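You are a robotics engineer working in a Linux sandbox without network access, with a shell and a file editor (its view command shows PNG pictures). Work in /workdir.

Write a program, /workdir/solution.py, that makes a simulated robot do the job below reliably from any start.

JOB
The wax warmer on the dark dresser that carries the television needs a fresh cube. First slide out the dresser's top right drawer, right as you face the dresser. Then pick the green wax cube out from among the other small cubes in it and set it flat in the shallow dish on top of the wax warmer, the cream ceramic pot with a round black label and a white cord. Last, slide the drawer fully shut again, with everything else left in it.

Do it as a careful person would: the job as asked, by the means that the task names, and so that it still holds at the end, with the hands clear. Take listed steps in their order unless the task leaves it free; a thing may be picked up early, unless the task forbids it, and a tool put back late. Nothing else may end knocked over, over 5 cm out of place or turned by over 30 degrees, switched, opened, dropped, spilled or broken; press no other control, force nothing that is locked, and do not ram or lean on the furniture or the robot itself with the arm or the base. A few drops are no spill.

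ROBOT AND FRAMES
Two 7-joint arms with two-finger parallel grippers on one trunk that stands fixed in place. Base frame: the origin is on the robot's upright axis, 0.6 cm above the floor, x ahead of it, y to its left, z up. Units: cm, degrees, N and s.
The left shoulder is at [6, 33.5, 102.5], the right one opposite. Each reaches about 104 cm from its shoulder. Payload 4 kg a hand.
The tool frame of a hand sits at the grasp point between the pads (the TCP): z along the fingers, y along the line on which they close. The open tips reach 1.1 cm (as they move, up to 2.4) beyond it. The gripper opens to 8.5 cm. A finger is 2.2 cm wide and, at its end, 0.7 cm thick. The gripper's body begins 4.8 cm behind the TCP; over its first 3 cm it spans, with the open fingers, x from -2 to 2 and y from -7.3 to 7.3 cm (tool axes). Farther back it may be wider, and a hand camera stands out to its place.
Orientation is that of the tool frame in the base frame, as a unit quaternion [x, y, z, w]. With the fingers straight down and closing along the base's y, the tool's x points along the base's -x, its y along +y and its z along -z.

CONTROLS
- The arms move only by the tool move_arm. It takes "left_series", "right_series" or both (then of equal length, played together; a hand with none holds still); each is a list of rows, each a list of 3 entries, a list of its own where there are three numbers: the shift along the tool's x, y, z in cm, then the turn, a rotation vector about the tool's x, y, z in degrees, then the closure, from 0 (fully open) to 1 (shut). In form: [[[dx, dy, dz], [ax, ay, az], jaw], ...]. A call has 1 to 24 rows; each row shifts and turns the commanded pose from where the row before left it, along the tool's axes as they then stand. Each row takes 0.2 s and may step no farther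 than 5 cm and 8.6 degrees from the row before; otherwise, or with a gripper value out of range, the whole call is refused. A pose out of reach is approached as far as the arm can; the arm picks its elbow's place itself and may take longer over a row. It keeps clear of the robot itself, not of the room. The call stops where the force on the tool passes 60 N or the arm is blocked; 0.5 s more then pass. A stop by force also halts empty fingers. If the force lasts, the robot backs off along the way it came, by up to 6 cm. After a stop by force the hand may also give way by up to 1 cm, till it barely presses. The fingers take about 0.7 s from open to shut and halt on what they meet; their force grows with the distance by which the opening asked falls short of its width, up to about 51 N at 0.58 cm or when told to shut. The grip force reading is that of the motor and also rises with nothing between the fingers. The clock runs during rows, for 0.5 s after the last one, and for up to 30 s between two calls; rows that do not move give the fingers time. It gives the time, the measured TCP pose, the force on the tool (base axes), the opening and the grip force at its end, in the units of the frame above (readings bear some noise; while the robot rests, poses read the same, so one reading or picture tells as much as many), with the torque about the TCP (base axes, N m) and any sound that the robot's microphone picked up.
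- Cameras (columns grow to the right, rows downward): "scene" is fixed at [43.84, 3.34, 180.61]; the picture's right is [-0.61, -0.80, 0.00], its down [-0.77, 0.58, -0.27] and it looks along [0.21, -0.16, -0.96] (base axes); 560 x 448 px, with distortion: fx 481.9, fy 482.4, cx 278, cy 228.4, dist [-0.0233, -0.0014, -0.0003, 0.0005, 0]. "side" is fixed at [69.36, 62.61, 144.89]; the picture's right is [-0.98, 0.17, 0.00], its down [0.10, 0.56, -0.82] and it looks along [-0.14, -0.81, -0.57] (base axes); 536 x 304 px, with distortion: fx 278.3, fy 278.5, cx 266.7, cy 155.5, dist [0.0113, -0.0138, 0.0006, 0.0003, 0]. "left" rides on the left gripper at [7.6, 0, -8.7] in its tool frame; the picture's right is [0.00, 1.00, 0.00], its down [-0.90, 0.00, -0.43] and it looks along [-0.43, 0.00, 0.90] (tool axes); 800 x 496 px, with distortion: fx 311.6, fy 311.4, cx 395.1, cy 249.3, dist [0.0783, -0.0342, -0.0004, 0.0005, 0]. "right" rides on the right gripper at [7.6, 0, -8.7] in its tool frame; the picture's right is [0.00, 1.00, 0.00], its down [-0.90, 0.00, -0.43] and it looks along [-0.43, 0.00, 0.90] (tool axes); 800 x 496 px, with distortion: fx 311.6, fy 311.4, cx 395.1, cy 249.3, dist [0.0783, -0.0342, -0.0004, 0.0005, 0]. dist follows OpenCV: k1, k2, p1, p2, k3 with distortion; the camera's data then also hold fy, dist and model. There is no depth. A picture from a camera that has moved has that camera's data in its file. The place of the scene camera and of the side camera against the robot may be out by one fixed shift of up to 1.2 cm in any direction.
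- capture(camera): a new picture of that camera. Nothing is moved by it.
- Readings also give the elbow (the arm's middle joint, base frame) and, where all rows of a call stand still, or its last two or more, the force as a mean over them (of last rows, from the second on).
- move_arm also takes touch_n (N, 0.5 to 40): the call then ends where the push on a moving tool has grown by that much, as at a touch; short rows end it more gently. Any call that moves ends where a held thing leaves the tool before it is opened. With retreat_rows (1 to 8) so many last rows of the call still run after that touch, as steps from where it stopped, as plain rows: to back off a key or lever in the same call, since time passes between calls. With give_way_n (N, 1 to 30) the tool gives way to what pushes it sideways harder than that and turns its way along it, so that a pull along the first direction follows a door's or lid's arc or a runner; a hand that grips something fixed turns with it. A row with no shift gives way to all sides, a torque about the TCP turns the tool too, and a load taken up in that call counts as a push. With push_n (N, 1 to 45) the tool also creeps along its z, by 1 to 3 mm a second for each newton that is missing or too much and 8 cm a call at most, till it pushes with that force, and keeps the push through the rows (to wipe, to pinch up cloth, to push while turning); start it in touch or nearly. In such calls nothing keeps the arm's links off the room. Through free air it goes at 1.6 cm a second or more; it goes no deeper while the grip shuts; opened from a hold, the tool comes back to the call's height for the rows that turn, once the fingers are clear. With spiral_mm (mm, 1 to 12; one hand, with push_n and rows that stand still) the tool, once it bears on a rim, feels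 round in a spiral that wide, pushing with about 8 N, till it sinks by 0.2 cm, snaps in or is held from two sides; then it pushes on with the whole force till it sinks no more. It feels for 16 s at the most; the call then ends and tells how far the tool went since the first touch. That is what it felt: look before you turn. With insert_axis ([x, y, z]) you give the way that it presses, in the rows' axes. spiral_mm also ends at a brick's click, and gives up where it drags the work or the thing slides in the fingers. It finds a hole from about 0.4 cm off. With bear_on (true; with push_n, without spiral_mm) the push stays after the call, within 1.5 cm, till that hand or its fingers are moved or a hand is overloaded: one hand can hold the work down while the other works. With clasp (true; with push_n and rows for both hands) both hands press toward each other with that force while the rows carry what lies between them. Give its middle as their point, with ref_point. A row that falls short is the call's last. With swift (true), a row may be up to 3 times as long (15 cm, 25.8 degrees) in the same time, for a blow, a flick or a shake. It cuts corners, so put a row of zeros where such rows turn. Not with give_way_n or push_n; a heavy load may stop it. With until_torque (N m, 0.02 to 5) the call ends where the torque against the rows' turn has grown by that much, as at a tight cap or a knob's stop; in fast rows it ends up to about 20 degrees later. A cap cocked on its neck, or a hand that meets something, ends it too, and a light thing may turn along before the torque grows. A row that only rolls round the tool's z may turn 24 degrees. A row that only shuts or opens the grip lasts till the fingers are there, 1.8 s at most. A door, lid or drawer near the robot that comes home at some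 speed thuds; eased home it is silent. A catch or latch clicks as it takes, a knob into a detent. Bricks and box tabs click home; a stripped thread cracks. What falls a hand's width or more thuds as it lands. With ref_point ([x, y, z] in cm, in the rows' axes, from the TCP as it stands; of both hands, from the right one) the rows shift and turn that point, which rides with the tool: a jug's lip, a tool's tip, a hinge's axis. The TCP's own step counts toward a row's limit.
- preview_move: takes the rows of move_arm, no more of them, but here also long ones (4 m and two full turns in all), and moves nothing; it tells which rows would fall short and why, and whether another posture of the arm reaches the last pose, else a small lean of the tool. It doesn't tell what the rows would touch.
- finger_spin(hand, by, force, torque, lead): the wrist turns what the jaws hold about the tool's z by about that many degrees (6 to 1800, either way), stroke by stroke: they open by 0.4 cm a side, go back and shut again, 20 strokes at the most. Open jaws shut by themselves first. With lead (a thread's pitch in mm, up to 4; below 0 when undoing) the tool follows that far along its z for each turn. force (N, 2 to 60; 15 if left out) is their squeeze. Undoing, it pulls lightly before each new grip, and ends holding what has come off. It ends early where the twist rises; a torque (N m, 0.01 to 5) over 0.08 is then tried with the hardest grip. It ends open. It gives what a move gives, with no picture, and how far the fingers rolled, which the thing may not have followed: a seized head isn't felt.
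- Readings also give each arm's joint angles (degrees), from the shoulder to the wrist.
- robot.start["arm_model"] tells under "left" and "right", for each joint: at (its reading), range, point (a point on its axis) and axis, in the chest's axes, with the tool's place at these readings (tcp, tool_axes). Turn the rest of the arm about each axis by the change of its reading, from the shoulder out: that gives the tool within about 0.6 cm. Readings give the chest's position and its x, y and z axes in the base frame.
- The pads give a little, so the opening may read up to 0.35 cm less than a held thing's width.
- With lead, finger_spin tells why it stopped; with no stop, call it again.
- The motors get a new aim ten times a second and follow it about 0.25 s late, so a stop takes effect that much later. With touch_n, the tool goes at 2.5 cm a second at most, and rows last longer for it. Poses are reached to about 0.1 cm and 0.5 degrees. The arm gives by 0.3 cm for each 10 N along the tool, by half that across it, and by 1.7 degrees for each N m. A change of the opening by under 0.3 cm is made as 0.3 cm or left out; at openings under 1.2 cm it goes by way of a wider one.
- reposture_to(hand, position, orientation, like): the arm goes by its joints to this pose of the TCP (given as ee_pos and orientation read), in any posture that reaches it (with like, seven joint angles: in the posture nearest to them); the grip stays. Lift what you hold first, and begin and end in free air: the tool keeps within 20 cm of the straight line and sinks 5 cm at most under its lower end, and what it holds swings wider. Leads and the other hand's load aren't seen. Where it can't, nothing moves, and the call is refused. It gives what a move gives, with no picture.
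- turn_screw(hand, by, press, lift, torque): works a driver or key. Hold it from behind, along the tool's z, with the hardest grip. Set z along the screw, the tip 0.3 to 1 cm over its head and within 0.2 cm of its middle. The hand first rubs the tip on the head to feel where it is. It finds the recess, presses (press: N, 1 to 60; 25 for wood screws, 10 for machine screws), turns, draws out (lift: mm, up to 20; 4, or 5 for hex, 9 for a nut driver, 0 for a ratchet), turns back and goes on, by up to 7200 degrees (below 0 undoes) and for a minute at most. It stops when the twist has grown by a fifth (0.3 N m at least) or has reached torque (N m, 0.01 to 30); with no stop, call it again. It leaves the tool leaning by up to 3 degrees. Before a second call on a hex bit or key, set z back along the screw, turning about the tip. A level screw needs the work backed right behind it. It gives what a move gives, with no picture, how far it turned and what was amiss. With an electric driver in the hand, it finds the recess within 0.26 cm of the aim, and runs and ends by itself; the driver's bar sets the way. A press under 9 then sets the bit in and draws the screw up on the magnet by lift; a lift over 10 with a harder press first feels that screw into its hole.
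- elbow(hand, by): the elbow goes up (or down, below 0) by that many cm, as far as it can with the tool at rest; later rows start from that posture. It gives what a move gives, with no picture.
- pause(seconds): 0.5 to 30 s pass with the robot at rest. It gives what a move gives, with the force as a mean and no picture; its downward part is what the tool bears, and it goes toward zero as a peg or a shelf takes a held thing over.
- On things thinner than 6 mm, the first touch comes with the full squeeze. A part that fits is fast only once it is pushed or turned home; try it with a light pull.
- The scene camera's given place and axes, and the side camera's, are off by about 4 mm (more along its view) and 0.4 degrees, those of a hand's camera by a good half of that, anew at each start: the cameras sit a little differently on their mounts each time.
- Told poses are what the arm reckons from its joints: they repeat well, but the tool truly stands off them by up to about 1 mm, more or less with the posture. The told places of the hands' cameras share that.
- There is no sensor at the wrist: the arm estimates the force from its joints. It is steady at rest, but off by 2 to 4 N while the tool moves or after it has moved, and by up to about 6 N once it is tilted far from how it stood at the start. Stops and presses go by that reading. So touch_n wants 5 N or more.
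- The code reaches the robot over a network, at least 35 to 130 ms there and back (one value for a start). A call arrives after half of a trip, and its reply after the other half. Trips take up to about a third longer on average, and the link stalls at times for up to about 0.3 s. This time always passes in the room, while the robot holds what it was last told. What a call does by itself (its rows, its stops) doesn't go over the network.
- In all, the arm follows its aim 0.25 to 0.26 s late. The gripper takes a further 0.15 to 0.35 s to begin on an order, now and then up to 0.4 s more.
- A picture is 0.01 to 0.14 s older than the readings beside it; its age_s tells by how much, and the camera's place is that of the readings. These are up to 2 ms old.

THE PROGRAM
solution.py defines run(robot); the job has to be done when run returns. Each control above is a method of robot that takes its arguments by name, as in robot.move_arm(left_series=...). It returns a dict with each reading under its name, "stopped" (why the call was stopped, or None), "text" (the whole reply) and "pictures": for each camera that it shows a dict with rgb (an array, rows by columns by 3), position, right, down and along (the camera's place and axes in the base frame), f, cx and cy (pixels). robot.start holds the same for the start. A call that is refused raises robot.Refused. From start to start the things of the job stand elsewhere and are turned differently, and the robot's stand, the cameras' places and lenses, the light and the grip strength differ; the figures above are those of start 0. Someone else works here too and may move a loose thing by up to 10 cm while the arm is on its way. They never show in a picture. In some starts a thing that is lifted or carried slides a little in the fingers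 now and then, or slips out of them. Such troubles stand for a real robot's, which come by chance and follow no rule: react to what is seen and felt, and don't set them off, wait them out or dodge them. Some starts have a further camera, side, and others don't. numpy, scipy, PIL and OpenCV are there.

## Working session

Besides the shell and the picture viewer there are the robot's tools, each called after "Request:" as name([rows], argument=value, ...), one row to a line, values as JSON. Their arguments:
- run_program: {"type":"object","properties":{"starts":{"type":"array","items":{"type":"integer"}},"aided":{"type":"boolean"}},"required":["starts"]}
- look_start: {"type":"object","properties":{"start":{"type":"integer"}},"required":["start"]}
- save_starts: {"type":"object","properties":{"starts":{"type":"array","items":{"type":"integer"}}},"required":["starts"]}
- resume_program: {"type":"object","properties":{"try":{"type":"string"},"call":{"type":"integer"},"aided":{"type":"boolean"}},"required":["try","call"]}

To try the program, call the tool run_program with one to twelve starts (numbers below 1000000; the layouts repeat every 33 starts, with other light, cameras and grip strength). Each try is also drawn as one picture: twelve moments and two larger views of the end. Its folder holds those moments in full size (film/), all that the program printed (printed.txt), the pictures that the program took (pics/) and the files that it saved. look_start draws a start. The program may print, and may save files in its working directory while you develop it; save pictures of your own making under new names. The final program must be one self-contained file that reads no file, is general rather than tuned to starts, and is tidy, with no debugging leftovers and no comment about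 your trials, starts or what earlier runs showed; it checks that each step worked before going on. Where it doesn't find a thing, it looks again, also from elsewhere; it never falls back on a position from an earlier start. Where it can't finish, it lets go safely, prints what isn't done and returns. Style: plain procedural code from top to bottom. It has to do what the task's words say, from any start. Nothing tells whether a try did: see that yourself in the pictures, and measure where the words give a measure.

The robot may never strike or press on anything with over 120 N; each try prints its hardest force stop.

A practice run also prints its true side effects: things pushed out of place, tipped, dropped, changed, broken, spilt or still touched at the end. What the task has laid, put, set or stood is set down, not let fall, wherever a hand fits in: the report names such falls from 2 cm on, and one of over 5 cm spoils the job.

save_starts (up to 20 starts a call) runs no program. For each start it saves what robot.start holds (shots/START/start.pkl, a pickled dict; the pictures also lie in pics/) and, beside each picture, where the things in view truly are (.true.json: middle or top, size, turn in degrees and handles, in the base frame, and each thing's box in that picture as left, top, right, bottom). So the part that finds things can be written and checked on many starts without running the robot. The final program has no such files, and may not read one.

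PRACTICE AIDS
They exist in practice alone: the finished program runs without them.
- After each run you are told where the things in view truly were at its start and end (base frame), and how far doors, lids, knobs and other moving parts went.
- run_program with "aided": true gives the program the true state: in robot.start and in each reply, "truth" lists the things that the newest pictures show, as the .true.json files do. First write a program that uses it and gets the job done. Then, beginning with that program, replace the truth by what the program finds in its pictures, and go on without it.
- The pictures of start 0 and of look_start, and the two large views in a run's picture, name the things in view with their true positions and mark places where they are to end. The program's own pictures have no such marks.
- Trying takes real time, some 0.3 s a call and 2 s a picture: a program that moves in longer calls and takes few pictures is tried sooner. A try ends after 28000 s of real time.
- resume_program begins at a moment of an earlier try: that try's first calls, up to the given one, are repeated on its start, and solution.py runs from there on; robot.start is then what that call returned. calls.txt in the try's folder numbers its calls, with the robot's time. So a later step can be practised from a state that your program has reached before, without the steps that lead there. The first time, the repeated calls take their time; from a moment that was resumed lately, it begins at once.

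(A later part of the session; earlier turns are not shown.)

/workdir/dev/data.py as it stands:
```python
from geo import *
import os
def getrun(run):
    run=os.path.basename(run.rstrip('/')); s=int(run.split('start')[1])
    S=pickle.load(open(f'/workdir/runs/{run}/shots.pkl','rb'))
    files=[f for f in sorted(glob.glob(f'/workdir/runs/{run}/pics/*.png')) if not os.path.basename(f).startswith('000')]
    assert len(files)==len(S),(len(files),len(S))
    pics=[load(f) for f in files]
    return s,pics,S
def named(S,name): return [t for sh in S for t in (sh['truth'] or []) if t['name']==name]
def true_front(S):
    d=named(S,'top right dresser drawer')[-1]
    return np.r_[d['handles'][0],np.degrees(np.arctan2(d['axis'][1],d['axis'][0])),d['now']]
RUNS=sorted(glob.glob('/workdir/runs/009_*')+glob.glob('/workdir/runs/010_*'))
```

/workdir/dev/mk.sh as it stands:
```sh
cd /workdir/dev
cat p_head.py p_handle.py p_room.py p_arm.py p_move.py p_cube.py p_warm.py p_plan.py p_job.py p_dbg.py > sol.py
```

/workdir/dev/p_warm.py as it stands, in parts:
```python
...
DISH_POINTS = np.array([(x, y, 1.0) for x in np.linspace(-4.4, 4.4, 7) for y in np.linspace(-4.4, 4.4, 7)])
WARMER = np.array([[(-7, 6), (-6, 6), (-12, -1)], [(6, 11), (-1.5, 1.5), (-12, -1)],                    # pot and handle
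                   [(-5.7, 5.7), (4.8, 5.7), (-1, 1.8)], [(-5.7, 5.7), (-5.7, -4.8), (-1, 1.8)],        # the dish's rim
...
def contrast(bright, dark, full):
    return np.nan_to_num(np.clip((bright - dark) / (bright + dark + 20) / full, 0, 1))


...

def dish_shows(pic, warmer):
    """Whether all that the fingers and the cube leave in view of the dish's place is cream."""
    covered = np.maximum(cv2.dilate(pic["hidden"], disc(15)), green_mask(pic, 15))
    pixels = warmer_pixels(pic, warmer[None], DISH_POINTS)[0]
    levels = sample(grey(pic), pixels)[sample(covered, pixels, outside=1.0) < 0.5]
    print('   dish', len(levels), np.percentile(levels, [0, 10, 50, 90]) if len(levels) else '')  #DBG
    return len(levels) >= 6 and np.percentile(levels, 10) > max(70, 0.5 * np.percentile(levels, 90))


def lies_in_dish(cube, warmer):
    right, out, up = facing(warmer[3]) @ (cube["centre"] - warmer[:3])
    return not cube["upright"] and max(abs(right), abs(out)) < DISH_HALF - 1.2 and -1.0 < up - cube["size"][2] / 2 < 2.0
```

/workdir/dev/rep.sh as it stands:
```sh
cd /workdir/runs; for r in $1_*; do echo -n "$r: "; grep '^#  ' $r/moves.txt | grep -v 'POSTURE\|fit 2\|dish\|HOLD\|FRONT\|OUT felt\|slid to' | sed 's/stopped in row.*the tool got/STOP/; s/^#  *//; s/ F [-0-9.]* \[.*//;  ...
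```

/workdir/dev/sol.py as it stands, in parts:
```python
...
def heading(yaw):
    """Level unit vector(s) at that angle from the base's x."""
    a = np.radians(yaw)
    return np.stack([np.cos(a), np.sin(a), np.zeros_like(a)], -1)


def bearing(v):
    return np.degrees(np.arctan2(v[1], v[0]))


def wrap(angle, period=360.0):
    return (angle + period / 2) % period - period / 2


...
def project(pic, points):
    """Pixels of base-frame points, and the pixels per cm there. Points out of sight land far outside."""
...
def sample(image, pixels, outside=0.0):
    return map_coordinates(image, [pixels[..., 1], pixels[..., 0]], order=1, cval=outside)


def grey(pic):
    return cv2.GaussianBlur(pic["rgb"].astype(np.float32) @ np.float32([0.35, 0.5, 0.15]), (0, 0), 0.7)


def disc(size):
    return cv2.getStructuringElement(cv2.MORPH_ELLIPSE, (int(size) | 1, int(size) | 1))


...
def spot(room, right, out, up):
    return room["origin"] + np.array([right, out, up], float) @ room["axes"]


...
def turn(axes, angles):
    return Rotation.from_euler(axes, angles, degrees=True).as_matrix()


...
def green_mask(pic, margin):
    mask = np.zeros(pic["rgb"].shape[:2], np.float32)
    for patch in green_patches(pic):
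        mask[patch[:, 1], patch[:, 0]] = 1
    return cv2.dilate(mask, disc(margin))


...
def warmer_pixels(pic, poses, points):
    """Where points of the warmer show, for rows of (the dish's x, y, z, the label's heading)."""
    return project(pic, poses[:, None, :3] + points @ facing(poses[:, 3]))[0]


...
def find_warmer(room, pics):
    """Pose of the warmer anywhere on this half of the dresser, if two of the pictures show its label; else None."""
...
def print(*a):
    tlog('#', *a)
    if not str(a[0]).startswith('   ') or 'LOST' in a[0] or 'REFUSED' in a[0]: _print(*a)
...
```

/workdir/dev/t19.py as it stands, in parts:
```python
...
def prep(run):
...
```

Request:
run_program(starts=[1,15,16,17,18,19,20,21,22,23,24,25], aided=true)

```text
start 1: the program ran to its end; ended at 246 s after 112 calls; force stops 0; side effects: none; picture: runs/015_start1/film.png
truly, at the start (base frame, cm): top right dresser drawer middle [88.9, 4.7, 66.4], slid to 5.37 (shut 0.0, open 28.9); wax warmer dish top [67.5, -17.4, 101.6], turned -122.0 degrees; wax warmer middle [66.2, -19.5, 96.4], turned -122.0 degrees
truly, at the end (base frame, cm): top right dresser drawer middle [92.8, 0.9, 66.4], slid to -0.0 (shut 0.0, open 28.9); wax cube middle [67.7, -17.8, 102.5], turned -30.0 degrees; wax warmer dish top [67.5, -17.4, 101.6], turned -122.0 degrees; trinket dish middle [116.9, 39.8, 90.4], turned -134.0 degrees
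truly, parts that move: top right dresser drawer slides from 0 (shut) to 289 (open) mm: 53.7 at the start, -0 to 288.6 on the way, -0 at the end; middle right dresser drawer slides from 0 (shut) to 289 (open) mm: 0 at the start, 0 to 0 on the way, 0 at the end; wax warmer switch turns from -12 (shut) to 12 (open) degrees: -12 at the start, -12 to -12 on the way, -12 at the end; television power button slides from 0 (shut) to 2 (open) mm: -0 at the start, -0 to -0 on the way, -0 at the end
CUBE [-3.92 16.69 -6.59] 18  err [-0.31 -0.13  0.01] 1 tilt 0 
PLAN left False 12.2 camside -162 -10 [270.     0.     2.56   0.75   0.75   0.24  12.47 -10.  ]
   LOST 5 [19.12 15.74 20.48] stopped in row 2 (left hand): the held thing left the tool; the commanded pose is now the measured one
Looking again: the cube slipped out
CUBE [16.85 15.18 -6.58] 26  err [ 0.   -0.26  0.03] -1 tilt 0 
PLAN right True 4.4 camside -154 -5 [ 270.      0.      0.15    0.05    1.63    2.56 -101.65   -5.  ]
CUBE [ 30.44 -11.96  35.57] 14  err [0.12 0.28 0.57] 0 tilt 0 [0.32 0.23 1.47]
The green cube lies in the dish.
The drawer is shut.

start 15: the program ran to its end; ended at 191 s after 87 calls; force stops 0; side effects: none; picture: runs/015_start15/film.png
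truly, at the start (base frame, cm): top right dresser drawer middle [90.5, -16.7, 65.1], slid to 0.0 (shut 0.0, open 28.9); wax warmer dish top [63.8, -33.0, 100.3], turned -126.0 degrees; wax warmer middle [62.4, -35.0, 95.1], turned -126.0 degrees; wax warmer switch middle [65.6, -27.3, 92.1], turned to -12.0 degrees (shut -12.0, open 12.0); television power button middle [76.5, -33.8, 99.3], slid to -0.0 (shut 0.0, open 0.2)
truly, at the end (base frame, cm): top right dresser drawer middle [90.5, -16.7, 65.1], slid to -0.0 (shut 0.0, open 28.9); wax cube middle [63.9, -34.4, 101.2], turned 52.0 degrees; wax warmer dish top [63.8, -33.0, 100.3], turned -126.0 degrees; wax warmer middle [62.4, -35.0, 95.1], turned -126.0 degrees; trinket dish middle [117.7, 20.1, 89.1], turned -138.0 degrees; wax warmer switch middle [65.6, -27.3, 92.1], turned to -12.0 degrees (shut -12.0, open 12.0)
truly, parts that move: top right dresser drawer slides from 0 (shut) to 289 (open) mm: 0 at the start, 0 to 288.6 on the way, -0 at the end; wax warmer switch turns from -12 (shut) to 12 (open) degrees: -12 at the start, -12 to -12 on the way, -12 at the end; television power button slides from 0 (shut) to 2 (open) mm: -0 at the start, -0 to -0 on the way, -0 at the end; middle right dresser drawer slides from 0 (shut) to 289 (open) mm: 0 at the start, 0 to 0 on the way, 0 at the end
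CUBE [32.25 16.57 -6.53] -6  err [0.33 0.52 0.02] 2 tilt 0 
PLAN right True 13.9 camside -96 -35 [  0.     0.6    7.91   0.44   1.05   2.39 104.29 -35.  ]
CUBE [ 31.55 -12.6   34.96] 10  err [-0.28 -0.11 -0.09] -0 tilt 0 [-0.29 -0.81  0.86]
The green cube lies in the dish.
The drawer is shut.

start 16: the program ran to its end; ended at 173 s after 86 calls; force stops 0; side effects: none; picture: runs/015_start16/film.png
truly, at the start (base frame, cm): top right dresser drawer middle [86.0, 0.8, 66.0], slid to 5.58 (shut 0.0, open 28.9); wax warmer dish top [65.1, -21.7, 101.1], turned -121.0 degrees; wax warmer middle [63.8, -23.9, 96.0], turned -121.0 degrees; wax warmer switch middle [66.2, -15.9, 93.0], turned to -12.0 degrees (shut -12.0, open 12.0)
truly, at the end (base frame, cm): top right dresser drawer middle [90.0, -3.0, 66.0], slid to -0.0 (shut 0.0, open 28.9); wax cube middle [65.7, -22.2, 102.1], turned 70.0 degrees; wax warmer dish top [65.1, -21.7, 101.1], turned -121.0 degrees; trinket dish middle [113.6, 36.2, 89.9], turned -133.0 degrees; wax warmer middle [63.8, -23.9, 96.0], turned -121.0 degrees
truly, parts that move: top right dresser drawer slides from 0 (shut) to 289 (open) mm: 55.8 at the start, -0 to 287.5 on the way, -0 at the end; wax warmer switch turns from -12 (shut) to 12 (open) degrees: -12 at the start, -12 to -12 on the way, -12 at the end; middle right dresser drawer slides from 0 (shut) to 289 (open) mm: 0 at the start, 0 to 0 on the way, 0 at the end; television power button slides from 0 (shut) to 2 (open) mm: -0 at the start, -0 to -0 on the way, -0 at the end
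CUBE [10.67 19.04 -6.48] -36  err [ 0.09 -0.02  0.31] 1 tilt 0 
PLAN right True 7.2 camside 144 -20 [ 180.      0.6     2.08    1.01    1.99    1.45 -120.92  -20.  ]
CUBE [ 30.27 -12.55  34.92] 23  err [ 0.06 -0.06  0.1 ] -1 tilt 0 [-0.07 -0.71  0.82]
The green cube lies in the dish.
The drawer is shut.

start 17: the program ran to its end; ended at 168 s after 81 calls; force stops 0; side effects: none; picture: runs/015_start17/film.png
truly, at the start (base frame, cm): top right dresser drawer middle [84.4, -4.1, 66.6], slid to 3.56 (shut 0.0, open 28.9); wax cube middle [63.8, -17.4, 61.1], turned -44.0 degrees; wax warmer dish top [60.6, -23.7, 101.8], turned -125.0 degrees; wax warmer middle [59.2, -25.7, 96.6], turned -125.0 degrees; wax warmer switch middle [62.2, -17.9, 93.6], turned to -12.0 degrees (shut -12.0, open 12.0)
truly, at the end (base frame, cm): top right dresser drawer middle [86.8, -6.7, 66.6], slid to -0.0 (shut 0.0, open 28.9); wax cube middle [60.5, -23.2, 102.7], turned -101.0 degrees; wax warmer dish top [60.6, -23.7, 101.8], turned -125.0 degrees; trinket dish middle [113.0, 30.9, 90.6], turned -137.0 degrees
truly, parts that move: top right dresser drawer slides from 0 (shut) to 289 (open) mm: 35.6 at the start, -0 to 288.6 on the way, -0 at the end; wax warmer switch turns from -12 (shut) to 12 (open) degrees: -12 at the start, -12 to -12 on the way, -12 at the end; middle right dresser drawer slides from 0 (shut) to 289 (open) mm: 0 at the start, 0 to 0 on the way, 0 at the end; television power button slides from 0 (shut) to 2 (open) mm: -0 at the start, -0 to -0 on the way, -0 at the end
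CUBE [23.49 16.44 -6.55] 4  err [-0.44  0.05  0.25] 1 tilt 0 
PLAN right True 1.3 camside -176 -10 [270.     0.     0.23   0.04   0.14   0.79 -56.78 -10.  ]
CUBE [ 30.23 -11.08  34.34] 36  err [ 0.08 -0.22 -0.47] 0 tilt 0 [-0.17 -0.07  0.24]
The green cube lies in the dish.
The drawer is shut.

start 18: the program ran to its end; ended at 163 s after 82 calls; force stops 0; side effects: none; picture: runs/015_start18/film.png
truly, at the start (base frame, cm): top right dresser drawer middle [93.0, -7.1, 65.6], slid to 0.0 (shut 0.0, open 28.9); wax warmer dish top [66.5, -23.7, 100.8], turned -126.0 degrees; wax warmer middle [65.1, -25.8, 95.6], turned -126.0 degrees; wax warmer switch middle [68.2, -18.0, 92.6], turned to -12.0 degrees (shut -12.0, open 12.0)
truly, at the end (base frame, cm): top right dresser drawer middle [93.0, -7.1, 65.6], slid to 0.0 (shut 0.0, open 28.9); wax cube middle [67.1, -24.4, 101.7], turned 140.0 degrees; wax warmer dish top [66.5, -23.7, 100.8], turned -126.0 degrees; trinket dish middle [119.7, 30.0, 89.5], turned -138.0 degrees; wax warmer middle [65.1, -25.8, 95.6], turned -126.0 degrees
truly, parts that move: top right dresser drawer slides from 0 (shut) to 289 (open) mm: 0 at the start, 0 to 288.5 on the way, 0 at the end; wax warmer switch turns from -12 (shut) to 12 (open) degrees: -12 at the start, -12 to -12 on the way, -12 at the end; middle right dresser drawer slides from 0 (shut) to 289 (open) mm: 0 at the start, 0 to 0 on the way, 0 at the end; television power button slides from 0 (shut) to 2 (open) mm: -0 at the start, -0 to -0 on the way, -0 at the end
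CUBE [30.71  8.72 -6.54] 33  err [-0.1 -0.2 -0.2] -1 tilt 0 
PLAN right True 10.3 camside -57 -35 [ 90.     0.6    4.21   1.01   1.22   2.27  64.56 -35.  ]
CUBE [ 30.68 -11.78  36.02] 7  err [-0.13  0.11  0.76] -1 tilt 0 [-0.06 -0.08  1.92]
The green cube lies in the dish.
The drawer is shut.

start 19: the program ran to its end; ended at 190 s after 87 calls; force stops 0; side effects: none; picture: runs/015_start19/film.png
truly, at the start (base frame, cm): top right dresser drawer middle [89.1, -1.0, 66.8], slid to 0.0 (shut 0.0, open 28.9); wax warmer dish top [63.8, -19.3, 102.0], turned -122.0 degrees; wax warmer middle [62.4, -21.4, 96.8], turned -122.0 degrees; wax warmer switch middle [65.1, -13.4, 93.8], turned to -12.0 degrees (shut -12.0, open 12.0)
truly, at the end (base frame, cm): top right dresser drawer middle [89.1, -1.0, 66.8], slid to 0.0 (shut 0.0, open 28.9); wax cube middle [63.7, -19.6, 102.9], turned 42.0 degrees; wax warmer dish top [63.8, -19.3, 102.0], turned -122.0 degrees; trinket dish middle [113.5, 37.7, 90.8], turned -134.0 degrees; wax warmer middle [62.4, -21.4, 96.8], turned -122.0 degrees
truly, parts that move: top right dresser drawer slides from 0 (shut) to 289 (open) mm: 0 at the start, 0 to 288.6 on the way, 0 at the end; wax warmer switch turns from -12 (shut) to 12 (open) degrees: -12 at the start, -12 to -12 on the way, -12 at the end; middle right dresser drawer slides from 0 (shut) to 289 (open) mm: 0 at the start, 0 to 0 on the way, 0 at the end; television power button slides from 0 (shut) to 2 (open) mm: -0 at the start, -0 to -0 on the way, -0 at the end
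CUBE [27.56 18.41 -6.6 ] 11  err [ 0.08 -0.   -0.18] 2 tilt 0 
PLAN right True 30.5 camside -139 -20 [300.     0.    17.98   0.58   1.56   2.52 162.91 -20.  ]
CUBE [ 30.94 -11.69  35.29] -4  err [-0.03 -0.04  0.11] -0 tilt 0 [0.05 0.19 1.19]
The green cube lies in the dish.
The drawer is shut.

start 20: the program ran to its end; ended at 176 s after 82 calls; force stops 0; side effects: none; picture: runs/015_start20/film.png
truly, at the start (base frame, cm): top right dresser drawer middle [88.3, -6.2, 66.3], slid to 4.23 (shut 0.0, open 28.9); wax cube middle [81.1, -13.6, 60.9], turned 143.0 degrees; wax warmer dish top [64.0, -25.1, 101.5], turned -128.0 degrees; wax warmer middle [62.5, -27.1, 96.3], turned -128.0 degrees; wax warmer switch middle [65.9, -19.4, 93.3], turned to -12.0 degrees (shut -12.0, open 12.0); jar candle middle [74.3, -33.4, 95.0], turned -140.0 degrees
truly, at the end (base frame, cm): top right dresser drawer middle [91.1, -9.5, 66.3], slid to 0.0 (shut 0.0, open 28.9); wax cube middle [63.4, -24.8, 102.5], turned 160.0 degrees; wax warmer dish top [64.0, -25.1, 101.5], turned -128.0 degrees; trinket dish middle [119.1, 26.7, 90.3], turned -140.0 degrees; wax warmer middle [62.5, -27.1, 96.3], turned -128.0 degrees
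truly, parts that move: top right dresser drawer slides from 0 (shut) to 289 (open) mm: 42.3 at the start, -0 to 288.6 on the way, 0 at the end; wax warmer switch turns from -12 (shut) to 12 (open) degrees: -12 at the start, -12 to -12 on the way, -12 at the end; middle right dresser drawer slides from 0 (shut) to 289 (open) mm: 0 at the start, 0 to 0 on the way, 0 at the end; television power button slides from 0 (shut) to 2 (open) mm: -0 at the start, -0 to -0 on the way, -0 at the end
CUBE [10.03 11.14 -6.5 ] 15  err [-0.29  0.05 -0.12] 2 tilt 0 
PLAN right True 6.0 camside 15 -5 [90.   -0.6   4.    0.16  0.3   0.48 14.77 -5.  ]
CUBE [ 30.87 -10.78  35.14] 29  err [-0.12 -0.05 -0.08] -1 tilt 0 [-0.04  0.7   1.04]
The green cube lies in the dish.
The drawer is shut.

start 21: the program ran to its end; ended at 178 s after 84 calls; force stops 0; side effects: none; picture: runs/015_start21/film.png
truly, at the start (base frame, cm): top right dresser drawer middle [86.7, 9.4, 66.7], slid to 4.26 (shut 0.0, open 28.9); wax cube middle [68.5, -11.4, 61.2], turned -72.0 degrees; wax warmer dish top [66.2, -13.6, 101.9], turned -117.0 degrees; wax warmer middle [65.1, -15.8, 96.7], turned -117.0 degrees; wax warmer switch middle [67.0, -7.7, 93.7], turned to -12.0 degrees (shut -12.0, open 12.0)
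truly, at the end (base frame, cm): top right dresser drawer middle [90.0, 6.7, 66.7], slid to -0.0 (shut 0.0, open 28.9); wax cube middle [67.0, -14.1, 102.8], turned 71.0 degrees; wax warmer dish top [66.2, -13.6, 101.9], turned -117.0 degrees; trinket dish middle [111.0, 47.3, 90.5], turned -129.0 degrees
truly, parts that move: top right dresser drawer slides from 0 (shut) to 289 (open) mm: 42.6 at the start, -0 to 288.1 on the way, -0 at the end; wax warmer switch turns from -12 (shut) to 12 (open) degrees: -12 at the start, -12 to -12 on the way, -12 at the end; middle right dresser drawer slides from 0 (shut) to 289 (open) mm: 0 at the start, 0 to 0 on the way, 0 at the end; television power button slides from 0 (shut) to 2 (open) mm: -0 at the start, -0 to -0 on the way, -0 at the end
CUBE [27.51 12.54 -6.59] -34  err [-0.    0.06  0.02] -1 tilt 0 
PLAN right True 10.6 camside -124 -10 [  0.     0.6    5.86   0.96   1.26   2.21 142.99 -10.  ]
CUBE [ 30.42 -12.54  35.02] 20  err [-0.02  0.05  0.02] -1 tilt 0 [-0.1  -0.69  0.92]
The green cube lies in the dish.
The drawer is shut.

start 22: the program ran to its end; ended at 167 s after 82 calls; force stops 0; side effects: none; picture: runs/015_start22/film.png
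truly, at the start (base frame, cm): top right dresser drawer middle [88.9, -10.6, 65.7], slid to 2.65 (shut 0.0, open 28.9); wax cube middle [71.0, -32.2, 60.1], turned -59.0 degrees; wax warmer dish top [64.0, -28.8, 100.8], turned -127.0 degrees; wax warmer middle [62.5, -30.8, 95.7], turned -127.0 degrees; wax warmer switch middle [65.7, -23.1, 92.7], turned to -12.0 degrees (shut -12.0, open 12.0); jar candle middle [74.5, -36.9, 94.3], turned -139.0 degrees
truly, at the end (base frame, cm): top right dresser drawer middle [90.7, -12.6, 65.7], slid to -0.0 (shut 0.0, open 28.9); wax cube middle [63.9, -28.7, 101.7], turned 5.0 degrees; wax warmer dish top [64.0, -28.8, 100.8], turned -127.0 degrees; wax warmer middle [62.5, -30.8, 95.7], turned -127.0 degrees; trinket dish middle [118.0, 24.1, 89.5], turned -139.0 degrees; wax warmer switch middle [65.7, -23.1, 92.7], turned to -12.0 degrees (shut -12.0, open 12.0)
truly, parts that move: top right dresser drawer slides from 0 (shut) to 289 (open) mm: 26.5 at the start, -0 to 288.5 on the way, -0 at the end; wax warmer switch turns from -12 (shut) to 12 (open) degrees: -12 at the start, -12 to -12 on the way, -12 at the end; middle right dresser drawer slides from 0 (shut) to 289 (open) mm: 0 at the start, 0 to 0 on the way, 0 at the end; television power button slides from 0 (shut) to 2 (open) mm: -0 at the start, -0 to -0 on the way, -0 at the end
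CUBE [27.19  7.42 -6.49] -10  err [-0.26  0.22  0.54] 0 tilt 0 
PLAN right True 11.2 camside -55 -25 [ 45.     0.     0.32   0.     0.07   1.15  63.63 -25.  ]
CUBE [ 30.31 -11.9   34.21] -37  err [-0.12 -0.13 -0.36] -0 tilt 0 [-0.06 -0.48  0.11]
The green cube lies in the dish.
The drawer is shut.

start 23: the program ran to its end; ended at 164 s after 80 calls; force stops 0; side effects: none; picture: runs/015_start23/film.png
truly, at the start (base frame, cm): top right dresser drawer middle [92.4, -13.6, 65.9], slid to 0.0 (shut 0.0, open 28.9); wax warmer dish top [65.5, -29.5, 101.0], turned -127.0 degrees; wax warmer middle [64.0, -31.5, 95.9], turned -127.0 degrees; wax warmer switch middle [67.4, -23.8, 92.9], turned to -12.0 degrees (shut -12.0, open 12.0)
truly, at the end (base frame, cm): top right dresser drawer middle [92.4, -13.6, 65.9], slid to -0.0 (shut 0.0, open 28.9); wax cube middle [65.6, -29.7, 101.9], turned 140.0 degrees; wax warmer dish top [65.5, -29.5, 101.0], turned -127.0 degrees; wax warmer middle [64.0, -31.5, 95.9], turned -127.0 degrees
truly, parts that move: top right dresser drawer slides from 0 (shut) to 289 (open) mm: 0 at the start, 0 to 288.6 on the way, -0 at the end; wax warmer switch turns from -12 (shut) to 12 (open) degrees: -12 at the start, -12 to -12 on the way, -12 at the end; middle right dresser drawer slides from 0 (shut) to 289 (open) mm: 0 at the start, 0 to 0 on the way, 0 at the end; television power button slides from 0 (shut) to 2 (open) mm: -0 at the start, -0 to -0 on the way, -0 at the end
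CUBE [16.97  7.72 -6.53] 27  err [ 0.02 -0.16  0.05] -2 tilt 0 
PLAN right True 0.7 camside 27 -15 [ 90.     0.     0.1    0.     0.03   0.36 -17.1  -15.  ]
CUBE [ 30.78 -11.58  35.52] 9  err [-0.08  0.1   0.49] -1 tilt 0 [0.01 0.4  1.42]
The green cube lies in the dish.
The drawer is shut.

start 24: the program ran to its end; ended at 534 s after 245 calls; force stops 0; side effects: none; picture: runs/015_start24/film.png
truly, at the start (base frame, cm): top right dresser drawer middle [91.0, 4.1, 66.9], slid to 0.0 (shut 0.0, open 28.9); wax warmer dish top [66.7, -15.5, 102.1], turned -119.0 degrees; wax warmer middle [65.5, -17.7, 96.9], turned -119.0 degrees; wax warmer switch middle [67.6, -9.6, 93.9], turned to -12.0 degrees (shut -12.0, open 12.0)
truly, at the end (base frame, cm): top right dresser drawer middle [91.0, 4.1, 66.9], slid to -0.0 (shut 0.0, open 28.9); wax cube middle [66.6, -15.6, 103.0], turned 60.0 degrees; wax warmer dish top [66.7, -15.5, 102.1], turned -119.0 degrees
truly, parts that move: top right dresser drawer slides from 0 (shut) to 289 (open) mm: 0 at the start, 0 to 288.6 on the way, -0 at the end; wax warmer switch turns from -12 (shut) to 12 (open) degrees: -12 at the start, -12 to -12 on the way, -12 at the end; television power button slides from 0 (shut) to 2 (open) mm: -0 at the start, -0 to -0 on the way, -0 at the end; middle right dresser drawer slides from 0 (shut) to 289 (open) mm: 0 at the start, 0 to 0 on the way, 0 at the end
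CUBE [ 1.57 21.34 -6.62] 0  err [-0.19  0.14  0.04] -1 tilt 0 
PLAN left False 24.1 camside -180 -25 [270.     0.     7.32   4.91   5.06   2.42  59.94 -25.  ]
CUBE [24.35 15.94 -6.56] -29  err [ 0.06 -0.16  0.1 ] 1 tilt 0 
PLAN right True 4.7 camside 61 15 [ 180.      0.      2.23    0.89    0.89    1.34 -140.2    15.  ]
Looking again: the dish wasn't reached
CUBE [24.3  16.19 -6.58] -33  err [0.02 0.09 0.08] -2 tilt 0 
PLAN right True 4.3 camside 57 15 [ 180.      0.      2.1     0.65    0.67    1.31 -136.19   15.  ]
Looking again: the dish wasn't reached
CUBE [24.3  16.16 -6.59] -29  err [0.02 0.06 0.07] 1 tilt 0 
PLAN right True 4.9 camside 61 15 [ 180.      0.      2.45    0.84    0.84    1.34 -139.54   15.  ]
Looking again: the dish wasn't reached
CUBE [24.17 16.2  -6.58] -33  err [-0.04  0.04  0.08] -2 tilt 0 
PLAN right True 4.3 camside 57 15 [ 180.      0.      2.1     0.66    0.68    1.31 -135.94   15.  ]
CUBE [ 30.58 -11.99  34.81] 10  err [-0.02 -0.09 -0.14] -1 tilt 0 [-0.03 -0.08  0.71]
The green cube lies in the dish.
The drawer is shut.

start 25: the program ran to its end; ended at 165 s after 81 calls; force stops 0; side effects: none; picture: runs/015_start25/film.png
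truly, at the start (base frame, cm): top right dresser drawer middle [85.7, -11.7, 65.2], slid to 4.14 (shut 0.0, open 28.9); wax cube middle [76.2, -25.9, 59.6], turned 29.0 degrees; wax warmer dish top [60.6, -29.6, 100.4], turned -130.0 degrees; wax warmer middle [59.1, -31.5, 95.2], turned -130.0 degrees; wax warmer switch middle [62.7, -24.0, 92.2], turned to -12.0 degrees (shut -12.0, open 12.0)
truly, at the end (base frame, cm): top right dresser drawer middle [88.3, -15.0, 65.2], slid to -0.0 (shut 0.0, open 28.9); wax cube middle [60.7, -29.6, 101.2], turned 50.0 degrees; wax warmer dish top [60.6, -29.6, 100.4], turned -130.0 degrees; wax warmer middle [59.1, -31.5, 95.2], turned -130.0 degrees; trinket dish middle [117.7, 20.1, 89.1], turned -142.0 degrees; wax warmer switch middle [62.7, -24.0, 92.2], turned to -12.0 degrees (shut -12.0, open 12.0)
truly, parts that move: top right dresser drawer slides from 0 (shut) to 289 (open) mm: 41.4 at the start, -0 to 288.5 on the way, -0 at the end; wax warmer switch turns from -12 (shut) to 12 (open) degrees: -12 at the start, -12 to -12 on the way, -12 at the end; television power button slides from 0 (shut) to 2 (open) mm: -0 at the start, -0 to -0 on the way, -0 at the end; middle right dresser drawer slides from 0 (shut) to 289 (open) mm: 0 at the start, 0 to 0 on the way, 0 at the end
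CUBE [16.01  6.6  -6.56] -6  err [-0.18  0.01  0.14] 2 tilt 0 
PLAN right True 1.0 camside -6 -20 [ 90.     0.     0.04   0.     0.     0.49  18.52 -20.  ]
CUBE [ 30.53 -11.49  34.76] 11  err [-0.09  0.09 -0.13] -1 tilt 0 [-0.29 -0.24  0.66]
The green cube lies in the dish.
The drawer is shut.
```

```bash
cd /workdir/dev; sh rep.sh 015; grep '^#    dish' ../runs/015_start24/moves.txt; cat ../runs/015_*/moves.txt ../runs/014_*/moves.txt | grep '^#    dish' | cut -c10- | tr '\n' ' '
```

```text
015_start1: W [-0.09 -0.31 0. ]|plans [31.1, 27.1, 12.2, inf]|refit (([-0.1 , -0.18, 0. ]), -2.55)|feel STOP -0.51|GRIP across 0.16 along 0.20 low 0.25 yaw -2.1|gripped 2.44 74.6|LOST 5 [19.12 15.74 20.48] stopped in row 2 (left hand): the held thin|refit (([-0.54, 0.07, 0. ]), 1.27)|feel STOP -0.51|GRIP across -0.17 along -0.38 low 0.28 yaw 0.2|gripped 2.44 74.4|feel STOP 0.42|SHUT True -0.0|
015_start15: W [ 0.99 -0.47 -0.05]|plans [13.9, inf, 20.0, 19.2]|refit (([0.22, 0.17, 0. ]), -0.80)|feel STOP -0.47|GRIP across 0.53 along 0.49 low 0.36 yaw 0.8|gripped 2.82 40.2|feel STOP 0.06|SHUT True -0.03 -0.0|
015_start16: W [ 0.23 -0.16 0.29]|refit (([-0.08, 0.01, 0. ]), -1.54)|feel STOP -0.79|GRIP across -0.14 along 0.65 low 0.49 yaw -0.6|gripped 2.79 64.9|feel STOP -0.14|SHUT True -0.0|
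015_start17: W [-0. 0.26 0.19]|refit (([-0.3 , -0.54, 0. ]), -0.79)|feel STOP -0.69|GRIP across -0.17 along 0.22 low 0.31 yaw -0.3|gripped 2.65 92.6|feel STOP -0.20|SHUT True -0.0|
015_start18: W [-0.03 -0.75 -0.26]|refit (([-0.13, -0.28, 0. ]), -0.25)|feel STOP -0.32|GRIP across -0.18 along 0.27 low 0.22 yaw -0.9|gripped 2.6 86.4|feel STOP 0.10|SHUT True 0.0|
015_start19: W [ 0.16 -0.36 -0.18]|plans [30.5, 33.2, 32.6, 35.7]|refit (([-0.19, 0.04, 0. ]), -3.37)|feel STOP -0.41|GRIP across 0.04 along -0.23 low 0.14 yaw 28.9|gripped 3.44 55.8|feel STOP -0.00|SHUT True 0.0|
015_start20: W [ 0.06 -0.14 -0.12]|refit (([ 0.14, -0.08, 0. ]), -2.56)|feel STOP -0.44|GRIP across -0.42 along -0.85 low 0.45 yaw -0.2|gripped 2.71 94.3|feel STOP 0.93|SHUT True 0.04 0.0|
015_start21: W [ 0.09 -0.23 0. ]|refit (([-0.05, 0.01, 0. ]), -0.50)|feel STOP -0.57|GRIP across 0.09 along 0.59 low 0.22 yaw -1.6|gripped 2.68 53.8|feel STOP -0.14|SHUT True -0.06 -0.0|
015_start22: W [0.04 0.47 0.43]|refit (([ 0.12, -0. , 0. ]), -0.16)|feel STOP -1.09|GRIP across -0.07 along 0.31 low 0.28 yaw -44.8|gripped 3.92 44.4|feel STOP -0.52|SHUT True 0.26 -0.0|
015_start23: W [-0.14 -0.51 -0.03]|refit (([0.34, 0.08, 0. ]), 1.14)|feel STOP -0.42|GRIP across -0.05 along -0.40 low 0.44 yaw -0.8|gripped 2.48 45.5|feel STOP 0.10|SHUT True 0.02 -0.0|
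015_start24: W [0.15 0.04 0.05]|plans [inf, 41.4, 24.1, inf]|refit (([ 0.17, -0.44, 0. ]), 0.73)|feel STOP -0.54|GRIP across -0.02 along 0.18 low 0.22 yaw -0.3|gripped 2.52 79.7|feel STOP -0.24|refit (([-0.02, 0.19, 0. ]), -2.10)|feel STOP -0.59|GRIP across 0.06 along 0.03 low 0.31 yaw -0.8|gripped 2.56 79.5|feel STOP -0.23|W [0.12 0.04 0.05]|refit (([0.07, 0.02, 0. ]), 3.07)|feel STOP -0.59|GRIP across -0.04 along 0.02 low 0.27 yaw 1.2|gripped 2.56 80.4|feel STOP -0.22|W [0.23 0.04 0.05]|refit (([0.1 , 0.02, 0. ]), -1.54)|feel STOP -0.55|GRIP across -0.10 along -0.04 low 0.27 yaw -1.1|gripped 2.56 79.5|feel STOP -0.26|W [ 0.17 -0.01 0.05]|refit (([0.09, 0.01, 0. ]), 2.05)|feel STOP -0.60|GRIP across -0.01 along -0.15 low 0.25 yaw -0.3|gripped 2.56 79.7|feel STOP -0.16|SHUT True -0.17 -0.0|
015_start25: W [0.16 0.2 0.01]|refit (([-0.16, 0.06, 0. ]), -2.20)|feel STOP -0.53|GRIP across 0.04 along 0.22 low 0.23 yaw 0.5|gripped 2.46 74.7|feel STOP -0.14|SHUT True -0.0|
#    dish 24 [ 74.95  93.88 191.5  205.35]
#    dish 23 [ 88.37 108.89 207.74 220.76]
#    dish 23 [ 99.2  105.01 208.98 221.77]
#    dish 23 [108.05 118.81 211.89 222.83]
 30 [161.15 193.35 231.84 236.19]  49 [151.26 181.16 208.38 218.95]  41 [ 88.31 160.54 241.86 247.02]  35 [170.78 199.14 252.35 254.83]  49 [133.65 174.31 218.89 228.41]  40 [102.36 157.96 208.33 212.97]  28 [ 89.81 134.88 202.84 227.17]  34 [ 97.39 149.73 226.13 232.94]  44 [105.47 191.21 254.21 254.83]  37 [116.49 157.24 232.26 239.71]  24 [ 74.95  93.88 191.5  205.35]  23 [ 88.37 108.89 207.74 220.76]  23 [ 99.2  105.01 208.98 221.77]  23 [108.05 118.81 211.89 222.83]  38 [ 95.62 162.   237.42 245.51]  24 [167.4  177.56 205.43 218.29]  32 [130.3  142.45 214.66 243.98]  41 [148.08 165.47 226.37 239.59]  27 [179.37 187.94 207.04 234.26]  38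 [ 74.24 163.77 238.93 248.77]  33 [ 75.53 132.61 212.03 232.62]  30 [ 75.99 134.55 212.3  226.13]  38 [ 98.39 135.89 197.98 220.95]  43 [128.43 165.75 209.48 215.64]  34 [119.45 132.7  215.16 221.57]  36 [130.81 189.59 220.9  227.26] 
```

```bash
cd /workdir/dev; cat > t21.py <<'E'
from t19 import *
def dishpics(run):
    lines=open(run+'/moves.txt').read().split('\n'); idx=[int(lines[i-1].split()[1]) for i,l in enumerate(lines) if l.startswith('#    dish')]
    return idx
def levels(pic,w):
    covered=np.maximum(cv2.dilate(pic["hidden"],sol.disc(15)),sol.green_mask(pic,15))
    px=sol.warmer_pixels(pic,w[None],sol.DISH_POINTS)[0]; ok=sol.sample(covered,px,outside=1.0)<0.5
    return px,ok,sol.sample(sol.grey(pic),px)
if __name__=='__main__':
  ims=[]
  for a,k in (('015_start24',None),('015_start15',8),('015_start19',8),('015_start21',8)):
    run='/workdir/runs/'+a; s,pics,S,room=prep(run)
    if k is None:
        k=dishpics(run)[0]; p=pics[k]; im=p['rgb'][...,::-1].copy(); w=sol.find_warmer(room,pics[4:6])
        px,ok,l=levels(p,w)
        for q,o in zip(px,ok): cv2.circle(im,(int(q[0]),int(q[1])),2,(0,0,255) if o else (255,0,0),-1)
    else:
        p=pics[k]; im=p['rgb'][...,::-1].copy()
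        for r in (33,34,35):
          for u in (-7.4,9.5):
            pts=np.array([sol.spot(room,r,o,u) for o in np.arange(-3,23.9,1.0)]); px,_=sol.project(p,pts)
            for q in px: cv2.circle(im,(int(q[0]),int(q[1])),1,(0,0,255) if r==33 else (255,0,0),-1)
        for o in (23.8,):
          for u in (-7.4,):
            pts=np.array([sol.spot(room,r,o,u) for r in np.arange(10,34,1.0)]); px,_=sol.project(p,pts)
            for q in px: cv2.circle(im,(int(q[0]),int(q[1])),1,(0,255,255),-1)
    ims.append(cv2.resize(im,(700,434)))
  cv2.imwrite('m1.png',np.vstack([np.hstack(ims[:2]),np.hstack(ims[2:])]))
E
python3 t21.py
```

```text
(no output)
```

View /workdir/dev/m1.png

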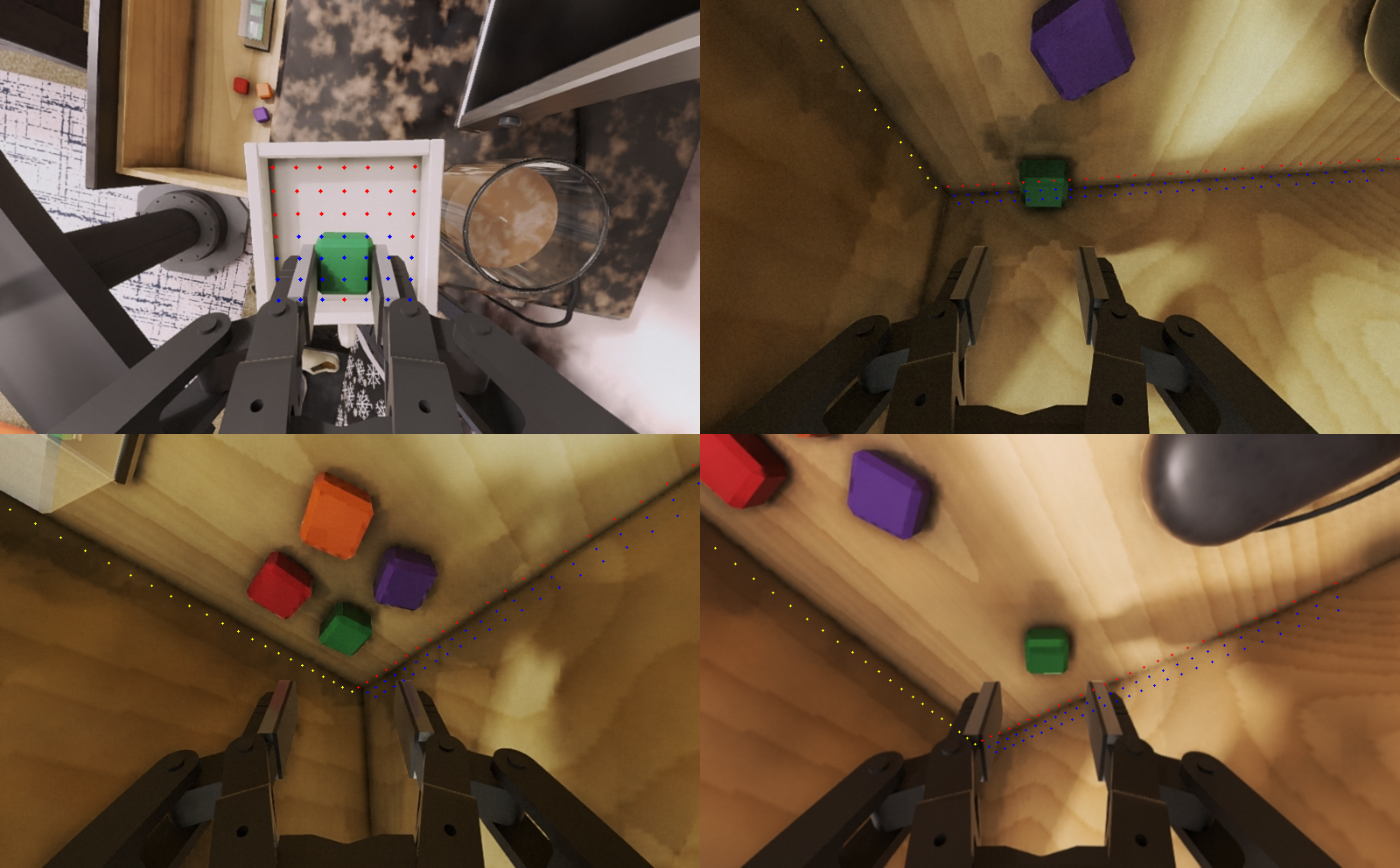

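```bash
cd /workdir/dev; cat > t22.py <<'E'
from t21 import *
R={0:[],2:[],3:[],4:[],6:[],9:[]}
for run in sorted(glob.glob('/workdir/runs/01[345]_*')):
    s,pics,S,room=prep(run); t=named(S,'wax warmer dish')[0]; w=np.r_[t['top'],sol.bearing(room['axes'][1])+12]
    for k in dishpics(run):
        for d in R:
            for a in (range(0,360,45) if d else [0]):
                px,ok,l=levels(pics[k],w+np.r_[d*sol.heading(a),0]); l=l[ok]
                R[d].append((np.mean(l>max(80,0.55*np.percentile(l,90))) if len(l)>5 else 0,np.mean(l>max(90,0.7*np.percentile(l,90))) if len(l)>5 else 0))
print(np.sort(np.array(R[0])[:,0])[:8],np.sort(np.array(R[0])[:,1])[:8])
for d in R: v=np.array(R[d]); print(d,[(th,'%.2f'%np.mean(v[:,0]>th)) for th in (0.7,0.75,0.8)],[(th,'%.2f'%np.mean(v[:,1]>th)) for th in (0.6,0.65,0.7)])
E
python3 t22.py
```

```text
[0.86 0.87 0.87 0.87 0.88 0.91 0.92 0.92] [0.61 0.68 0.68 0.69 0.71 0.72 0.74 0.74]
0 [(0.7, '1.00'), (0.75, '1.00'), (0.8, '1.00')] [(0.6, '1.00'), (0.65, '0.97'), (0.7, '0.87')]
2 [(0.7, '1.00'), (0.75, '1.00'), (0.8, '0.98')] [(0.6, '1.00'), (0.65, '0.99'), (0.7, '0.94')]
3 [(0.7, '0.97'), (0.75, '0.93'), (0.8, '0.88')] [(0.6, '0.97'), (0.65, '0.94'), (0.7, '0.86')]
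4 [(0.7, '0.87'), (0.75, '0.73'), (0.8, '0.43')] [(0.6, '0.89'), (0.65, '0.79'), (0.7, '0.59')]
6 [(0.7, '0.36'), (0.75, '0.23'), (0.8, '0.12')] [(0.6, '0.29'), (0.65, '0.21'), (0.7, '0.16')]
9 [(0.7, '0.13'), (0.75, '0.06'), (0.8, '0.05')] [(0.6, '0.07'), (0.65, '0.05'), (0.7, '0.04')]
```

```bash
cd /workdir/dev; python3 - <<'E'
s=open('p_warm.py').read()
i=s.index('def dish_shows'); j=s.index('def lies_in_dish')
s=s[:i]+'''def refit_dish(pic, warmer):
    """How far the dish lies from where it was thought to, level, by its bright rim; None if it doesn't show near there."""
    level = np.where(pic["hidden"] + green_mask(pic, 9) > 0, np.nan, grey(pic))
    shifts = np.array([(x, y, 0, 0) for x in np.arange(-11, 11.1, 0.25) for y in np.arange(-11, 11.1, 0.25)])
    rim, beside, floor = (sample(level, warmer_pixels(pic, warmer + shifts, points), outside=np.nan)
                          for points in (RIM_POINTS * [5.4, 5.4, 1], RIM_POINTS * [6.1, 6.1, 1], DISH_POINTS))
    dark_share = (floor < 0.5 * np.nanpercentile(level, 97)).sum(1) / (np.isfinite(floor).sum(1) + 1)
    scores = contrast(rim, beside, 0.15).mean(1) - dark_share
    shift = shifts[scores > scores.max() - 0.03].mean(0)[:3]
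    print('   dish', shift, '%.2f' % scores.max())  #DBG
    return shift if scores.max() > 0.15 and np.linalg.norm(shift) < 2.5 else None


'''+s[j:]
s=s.replace('''WARMER = np''','''RIM_POINTS = np.array([turn("z", side) @ [1.0, along, 1.8] for side in (0, 90, 180, 270) for along in np.linspace(-0.85, 0.85, 8)])
WARMER = np''')
open('p_warm.py','w').write(s)
E
sh mk.sh; cat > t22.py <<'E'
from t21 import *
rng=np.random.default_rng(0); out=[]
for run in sorted(glob.glob('/workdir/runs/01[345]_*')):
    s,pics,S,room=prep(run); t=named(S,'wax warmer dish')[0]; w=np.r_[t['top'],sol.bearing(room['axes'][1])+12]
    w0=sol.find_warmer(room,pics[4:6])
    for k in dishpics(run)[:1]:
        got=[]; sol.print=lambda *a:got.append(a)
        sol.refit_dish(pics[k],w0); e=room['axes']@(w0[:3]+got[-1][1]-w[:3]); txt=f'{s}: {e[:2]} {got[-1][2]} yaw {sol.wrap(w0[3]-t["yaw"],90):.0f}'
        d=rng.uniform(3,9)*sol.heading(rng.uniform(0,360)); r=sol.refit_dish(pics[k],w0+np.r_[d,0]); txt+=f' far {np.linalg.norm(w0[:3]+d+got[-1][1]-w[:3]):.1f}'
        out.append(txt)
for i in range(0,len(out),3): print(' | '.join(out[i:i+3]))
E
python3 t22.py
```

```text
0: [-0.27  1.02] 0.69 yaw -0 far 1.3 | 10: [-1.46  0.4 ] 0.56 yaw 0 far 2.6 | 4: [0.08 0.79] 0.66 yaw 0 far 0.8
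9: [-0.03  0.41] 0.65 yaw -1 far 0.2 | 1: [0.38 0.2 ] 0.59 yaw -1 far 0.4 | 11: [-0.17 -0.69] 0.67 yaw -1 far 2.0
12: [0.07 1.7 ] 0.67 yaw -3 far 1.7 | 13: [-0.   -0.06] 0.63 yaw -0 far 0.3 | 14: [-0.37  0.31] 0.69 yaw 0 far 0.6
2: [-0.09  0.6 ] 0.66 yaw 2 far 0.7 | 3: [-0.41  0.8 ] 0.69 yaw -1 far 1.0 | 5: [-0.22  0.32] 0.62 yaw -1 far 0.7
6: [-0.11  1.15] 0.64 yaw -2 far 1.5 | 7: [-0.04  0.46] 0.62 yaw 2 far 0.6 | 8: [0.39 0.94] 0.64 yaw 0 far 1.0
1: [0.57 0.16] 0.59 yaw -1 far 0.4 | 15: [0.5  0.21] 0.61 yaw -3 far 0.5 | 16: [0.36 1.08] 0.67 yaw 0 far 1.0
17: [ 0.61 -0.03] 0.64 yaw -2 far 0.3 | 18: [0.13 1.19] 0.63 yaw 0 far 1.1 | 19: [0.05 0.79] 0.65 yaw -1 far 0.9
20: [-0.07  0.48] 0.69 yaw -2 far 0.5 | 21: [0.22 0.32] 0.73 yaw -1 far 0.5 | 22: [0.31 1.81] 0.58 yaw -1 far 1.9
23: [-0.05  0.55] 0.68 yaw 1 far 0.5 | 24: [-0.01 -0.15] 0.65 yaw -1 far 0.2 | 25: [0.04 1.38] 0.65 yaw -2 far 1.4
```

```bash
cd /workdir/dev; cat > t22.py <<'E'
from t21 import *
def sc(pic,w,a,b):
    level=np.where(pic["hidden"]+sol.green_mask(pic,9)>0,np.nan,sol.grey(pic))
    g=np.arange(-11,11.1,0.5); shifts=np.array([(x,y,0,0) for x in g for y in g])
    rim,beside,floor=(sol.sample(level,sol.warmer_pixels(pic,w+shifts,points),outside=np.nan) for points in (sol.RIM_POINTS*[a,a,1],sol.RIM_POINTS*[b,b,1],sol.DISH_POINTS))
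    dark=(floor<0.5*np.nanpercentile(level,97)).sum(1)/(np.isfinite(floor).sum(1)+1)
    return shifts[:,:2],sol.contrast(rim,beside,0.15).mean(1)-dark
D=[]
for run in sorted(glob.glob('/workdir/runs/01[345]_*')):
    s,pics,S,room=prep(run); w0=sol.find_warmer(room,pics[4:6])
    for k in dishpics(run)[:1]: D.append((pics[k],w0))
for a,b in ((5.4,6.1),(5.2,6.6),(5.0,7.0)):
  Z=[sc(p,w,a,b) for p,w in D]
  for rad in (0.6,1.1):
    R={d:[] for d in (0,2,3,4,6)}
    for sh,v in Z:
        for d in R:
            for an in (range(0,360,30) if d else [0]):
                R[d].append(v[np.linalg.norm(sh-d*sol.heading(an)[:2],axis=1)<rad].max()/v.max())
    print(a,b,rad,np.sort(R[0])[:4],[(d,'%.2f'%np.mean(np.array(R[d])>0.7),'%.2f'%np.mean(np.array(R[d])>0.6)) for d in (2,3,4,6)], 'min best %.2f'%min(v.max() for _,v in Z))
E
python3 t22.py
```

```text
5.4 6.1 0.6 [0.61 0.68 0.7  0.71] [(2, '0.20', '0.41'), (3, '0.03', '0.11'), (4, '0.01', '0.02'), (6, '0.00', '0.00')] min best 0.50
5.4 6.1 1.1 [0.77 0.79 0.82 0.82] [(2, '0.41', '0.66'), (3, '0.13', '0.27'), (4, '0.02', '0.07'), (6, '0.00', '0.00')] min best 0.50
5.2 6.6 0.6 [0.69 0.71 0.73 0.77] [(2, '0.28', '0.47'), (3, '0.04', '0.18'), (4, '0.01', '0.02'), (6, '0.00', '0.00')] min best 0.57
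5.2 6.6 1.1 [0.86 0.91 0.91 0.92] [(2, '0.56', '0.75'), (3, '0.16', '0.36'), (4, '0.03', '0.08'), (6, '0.00', '0.00')] min best 0.57
5.0 7.0 0.6 [0.67 0.8  0.82 0.84] [(2, '0.48', '0.65'), (3, '0.06', '0.21'), (4, '0.02', '0.03'), (6, '0.00', '0.00')] min best 0.57
5.0 7.0 1.1 [0.74 0.87 0.9  0.92] [(2, '0.67', '0.85'), (3, '0.22', '0.46'), (4, '0.02', '0.09'), (6, '0.00', '0.01')] min best 0.57
```

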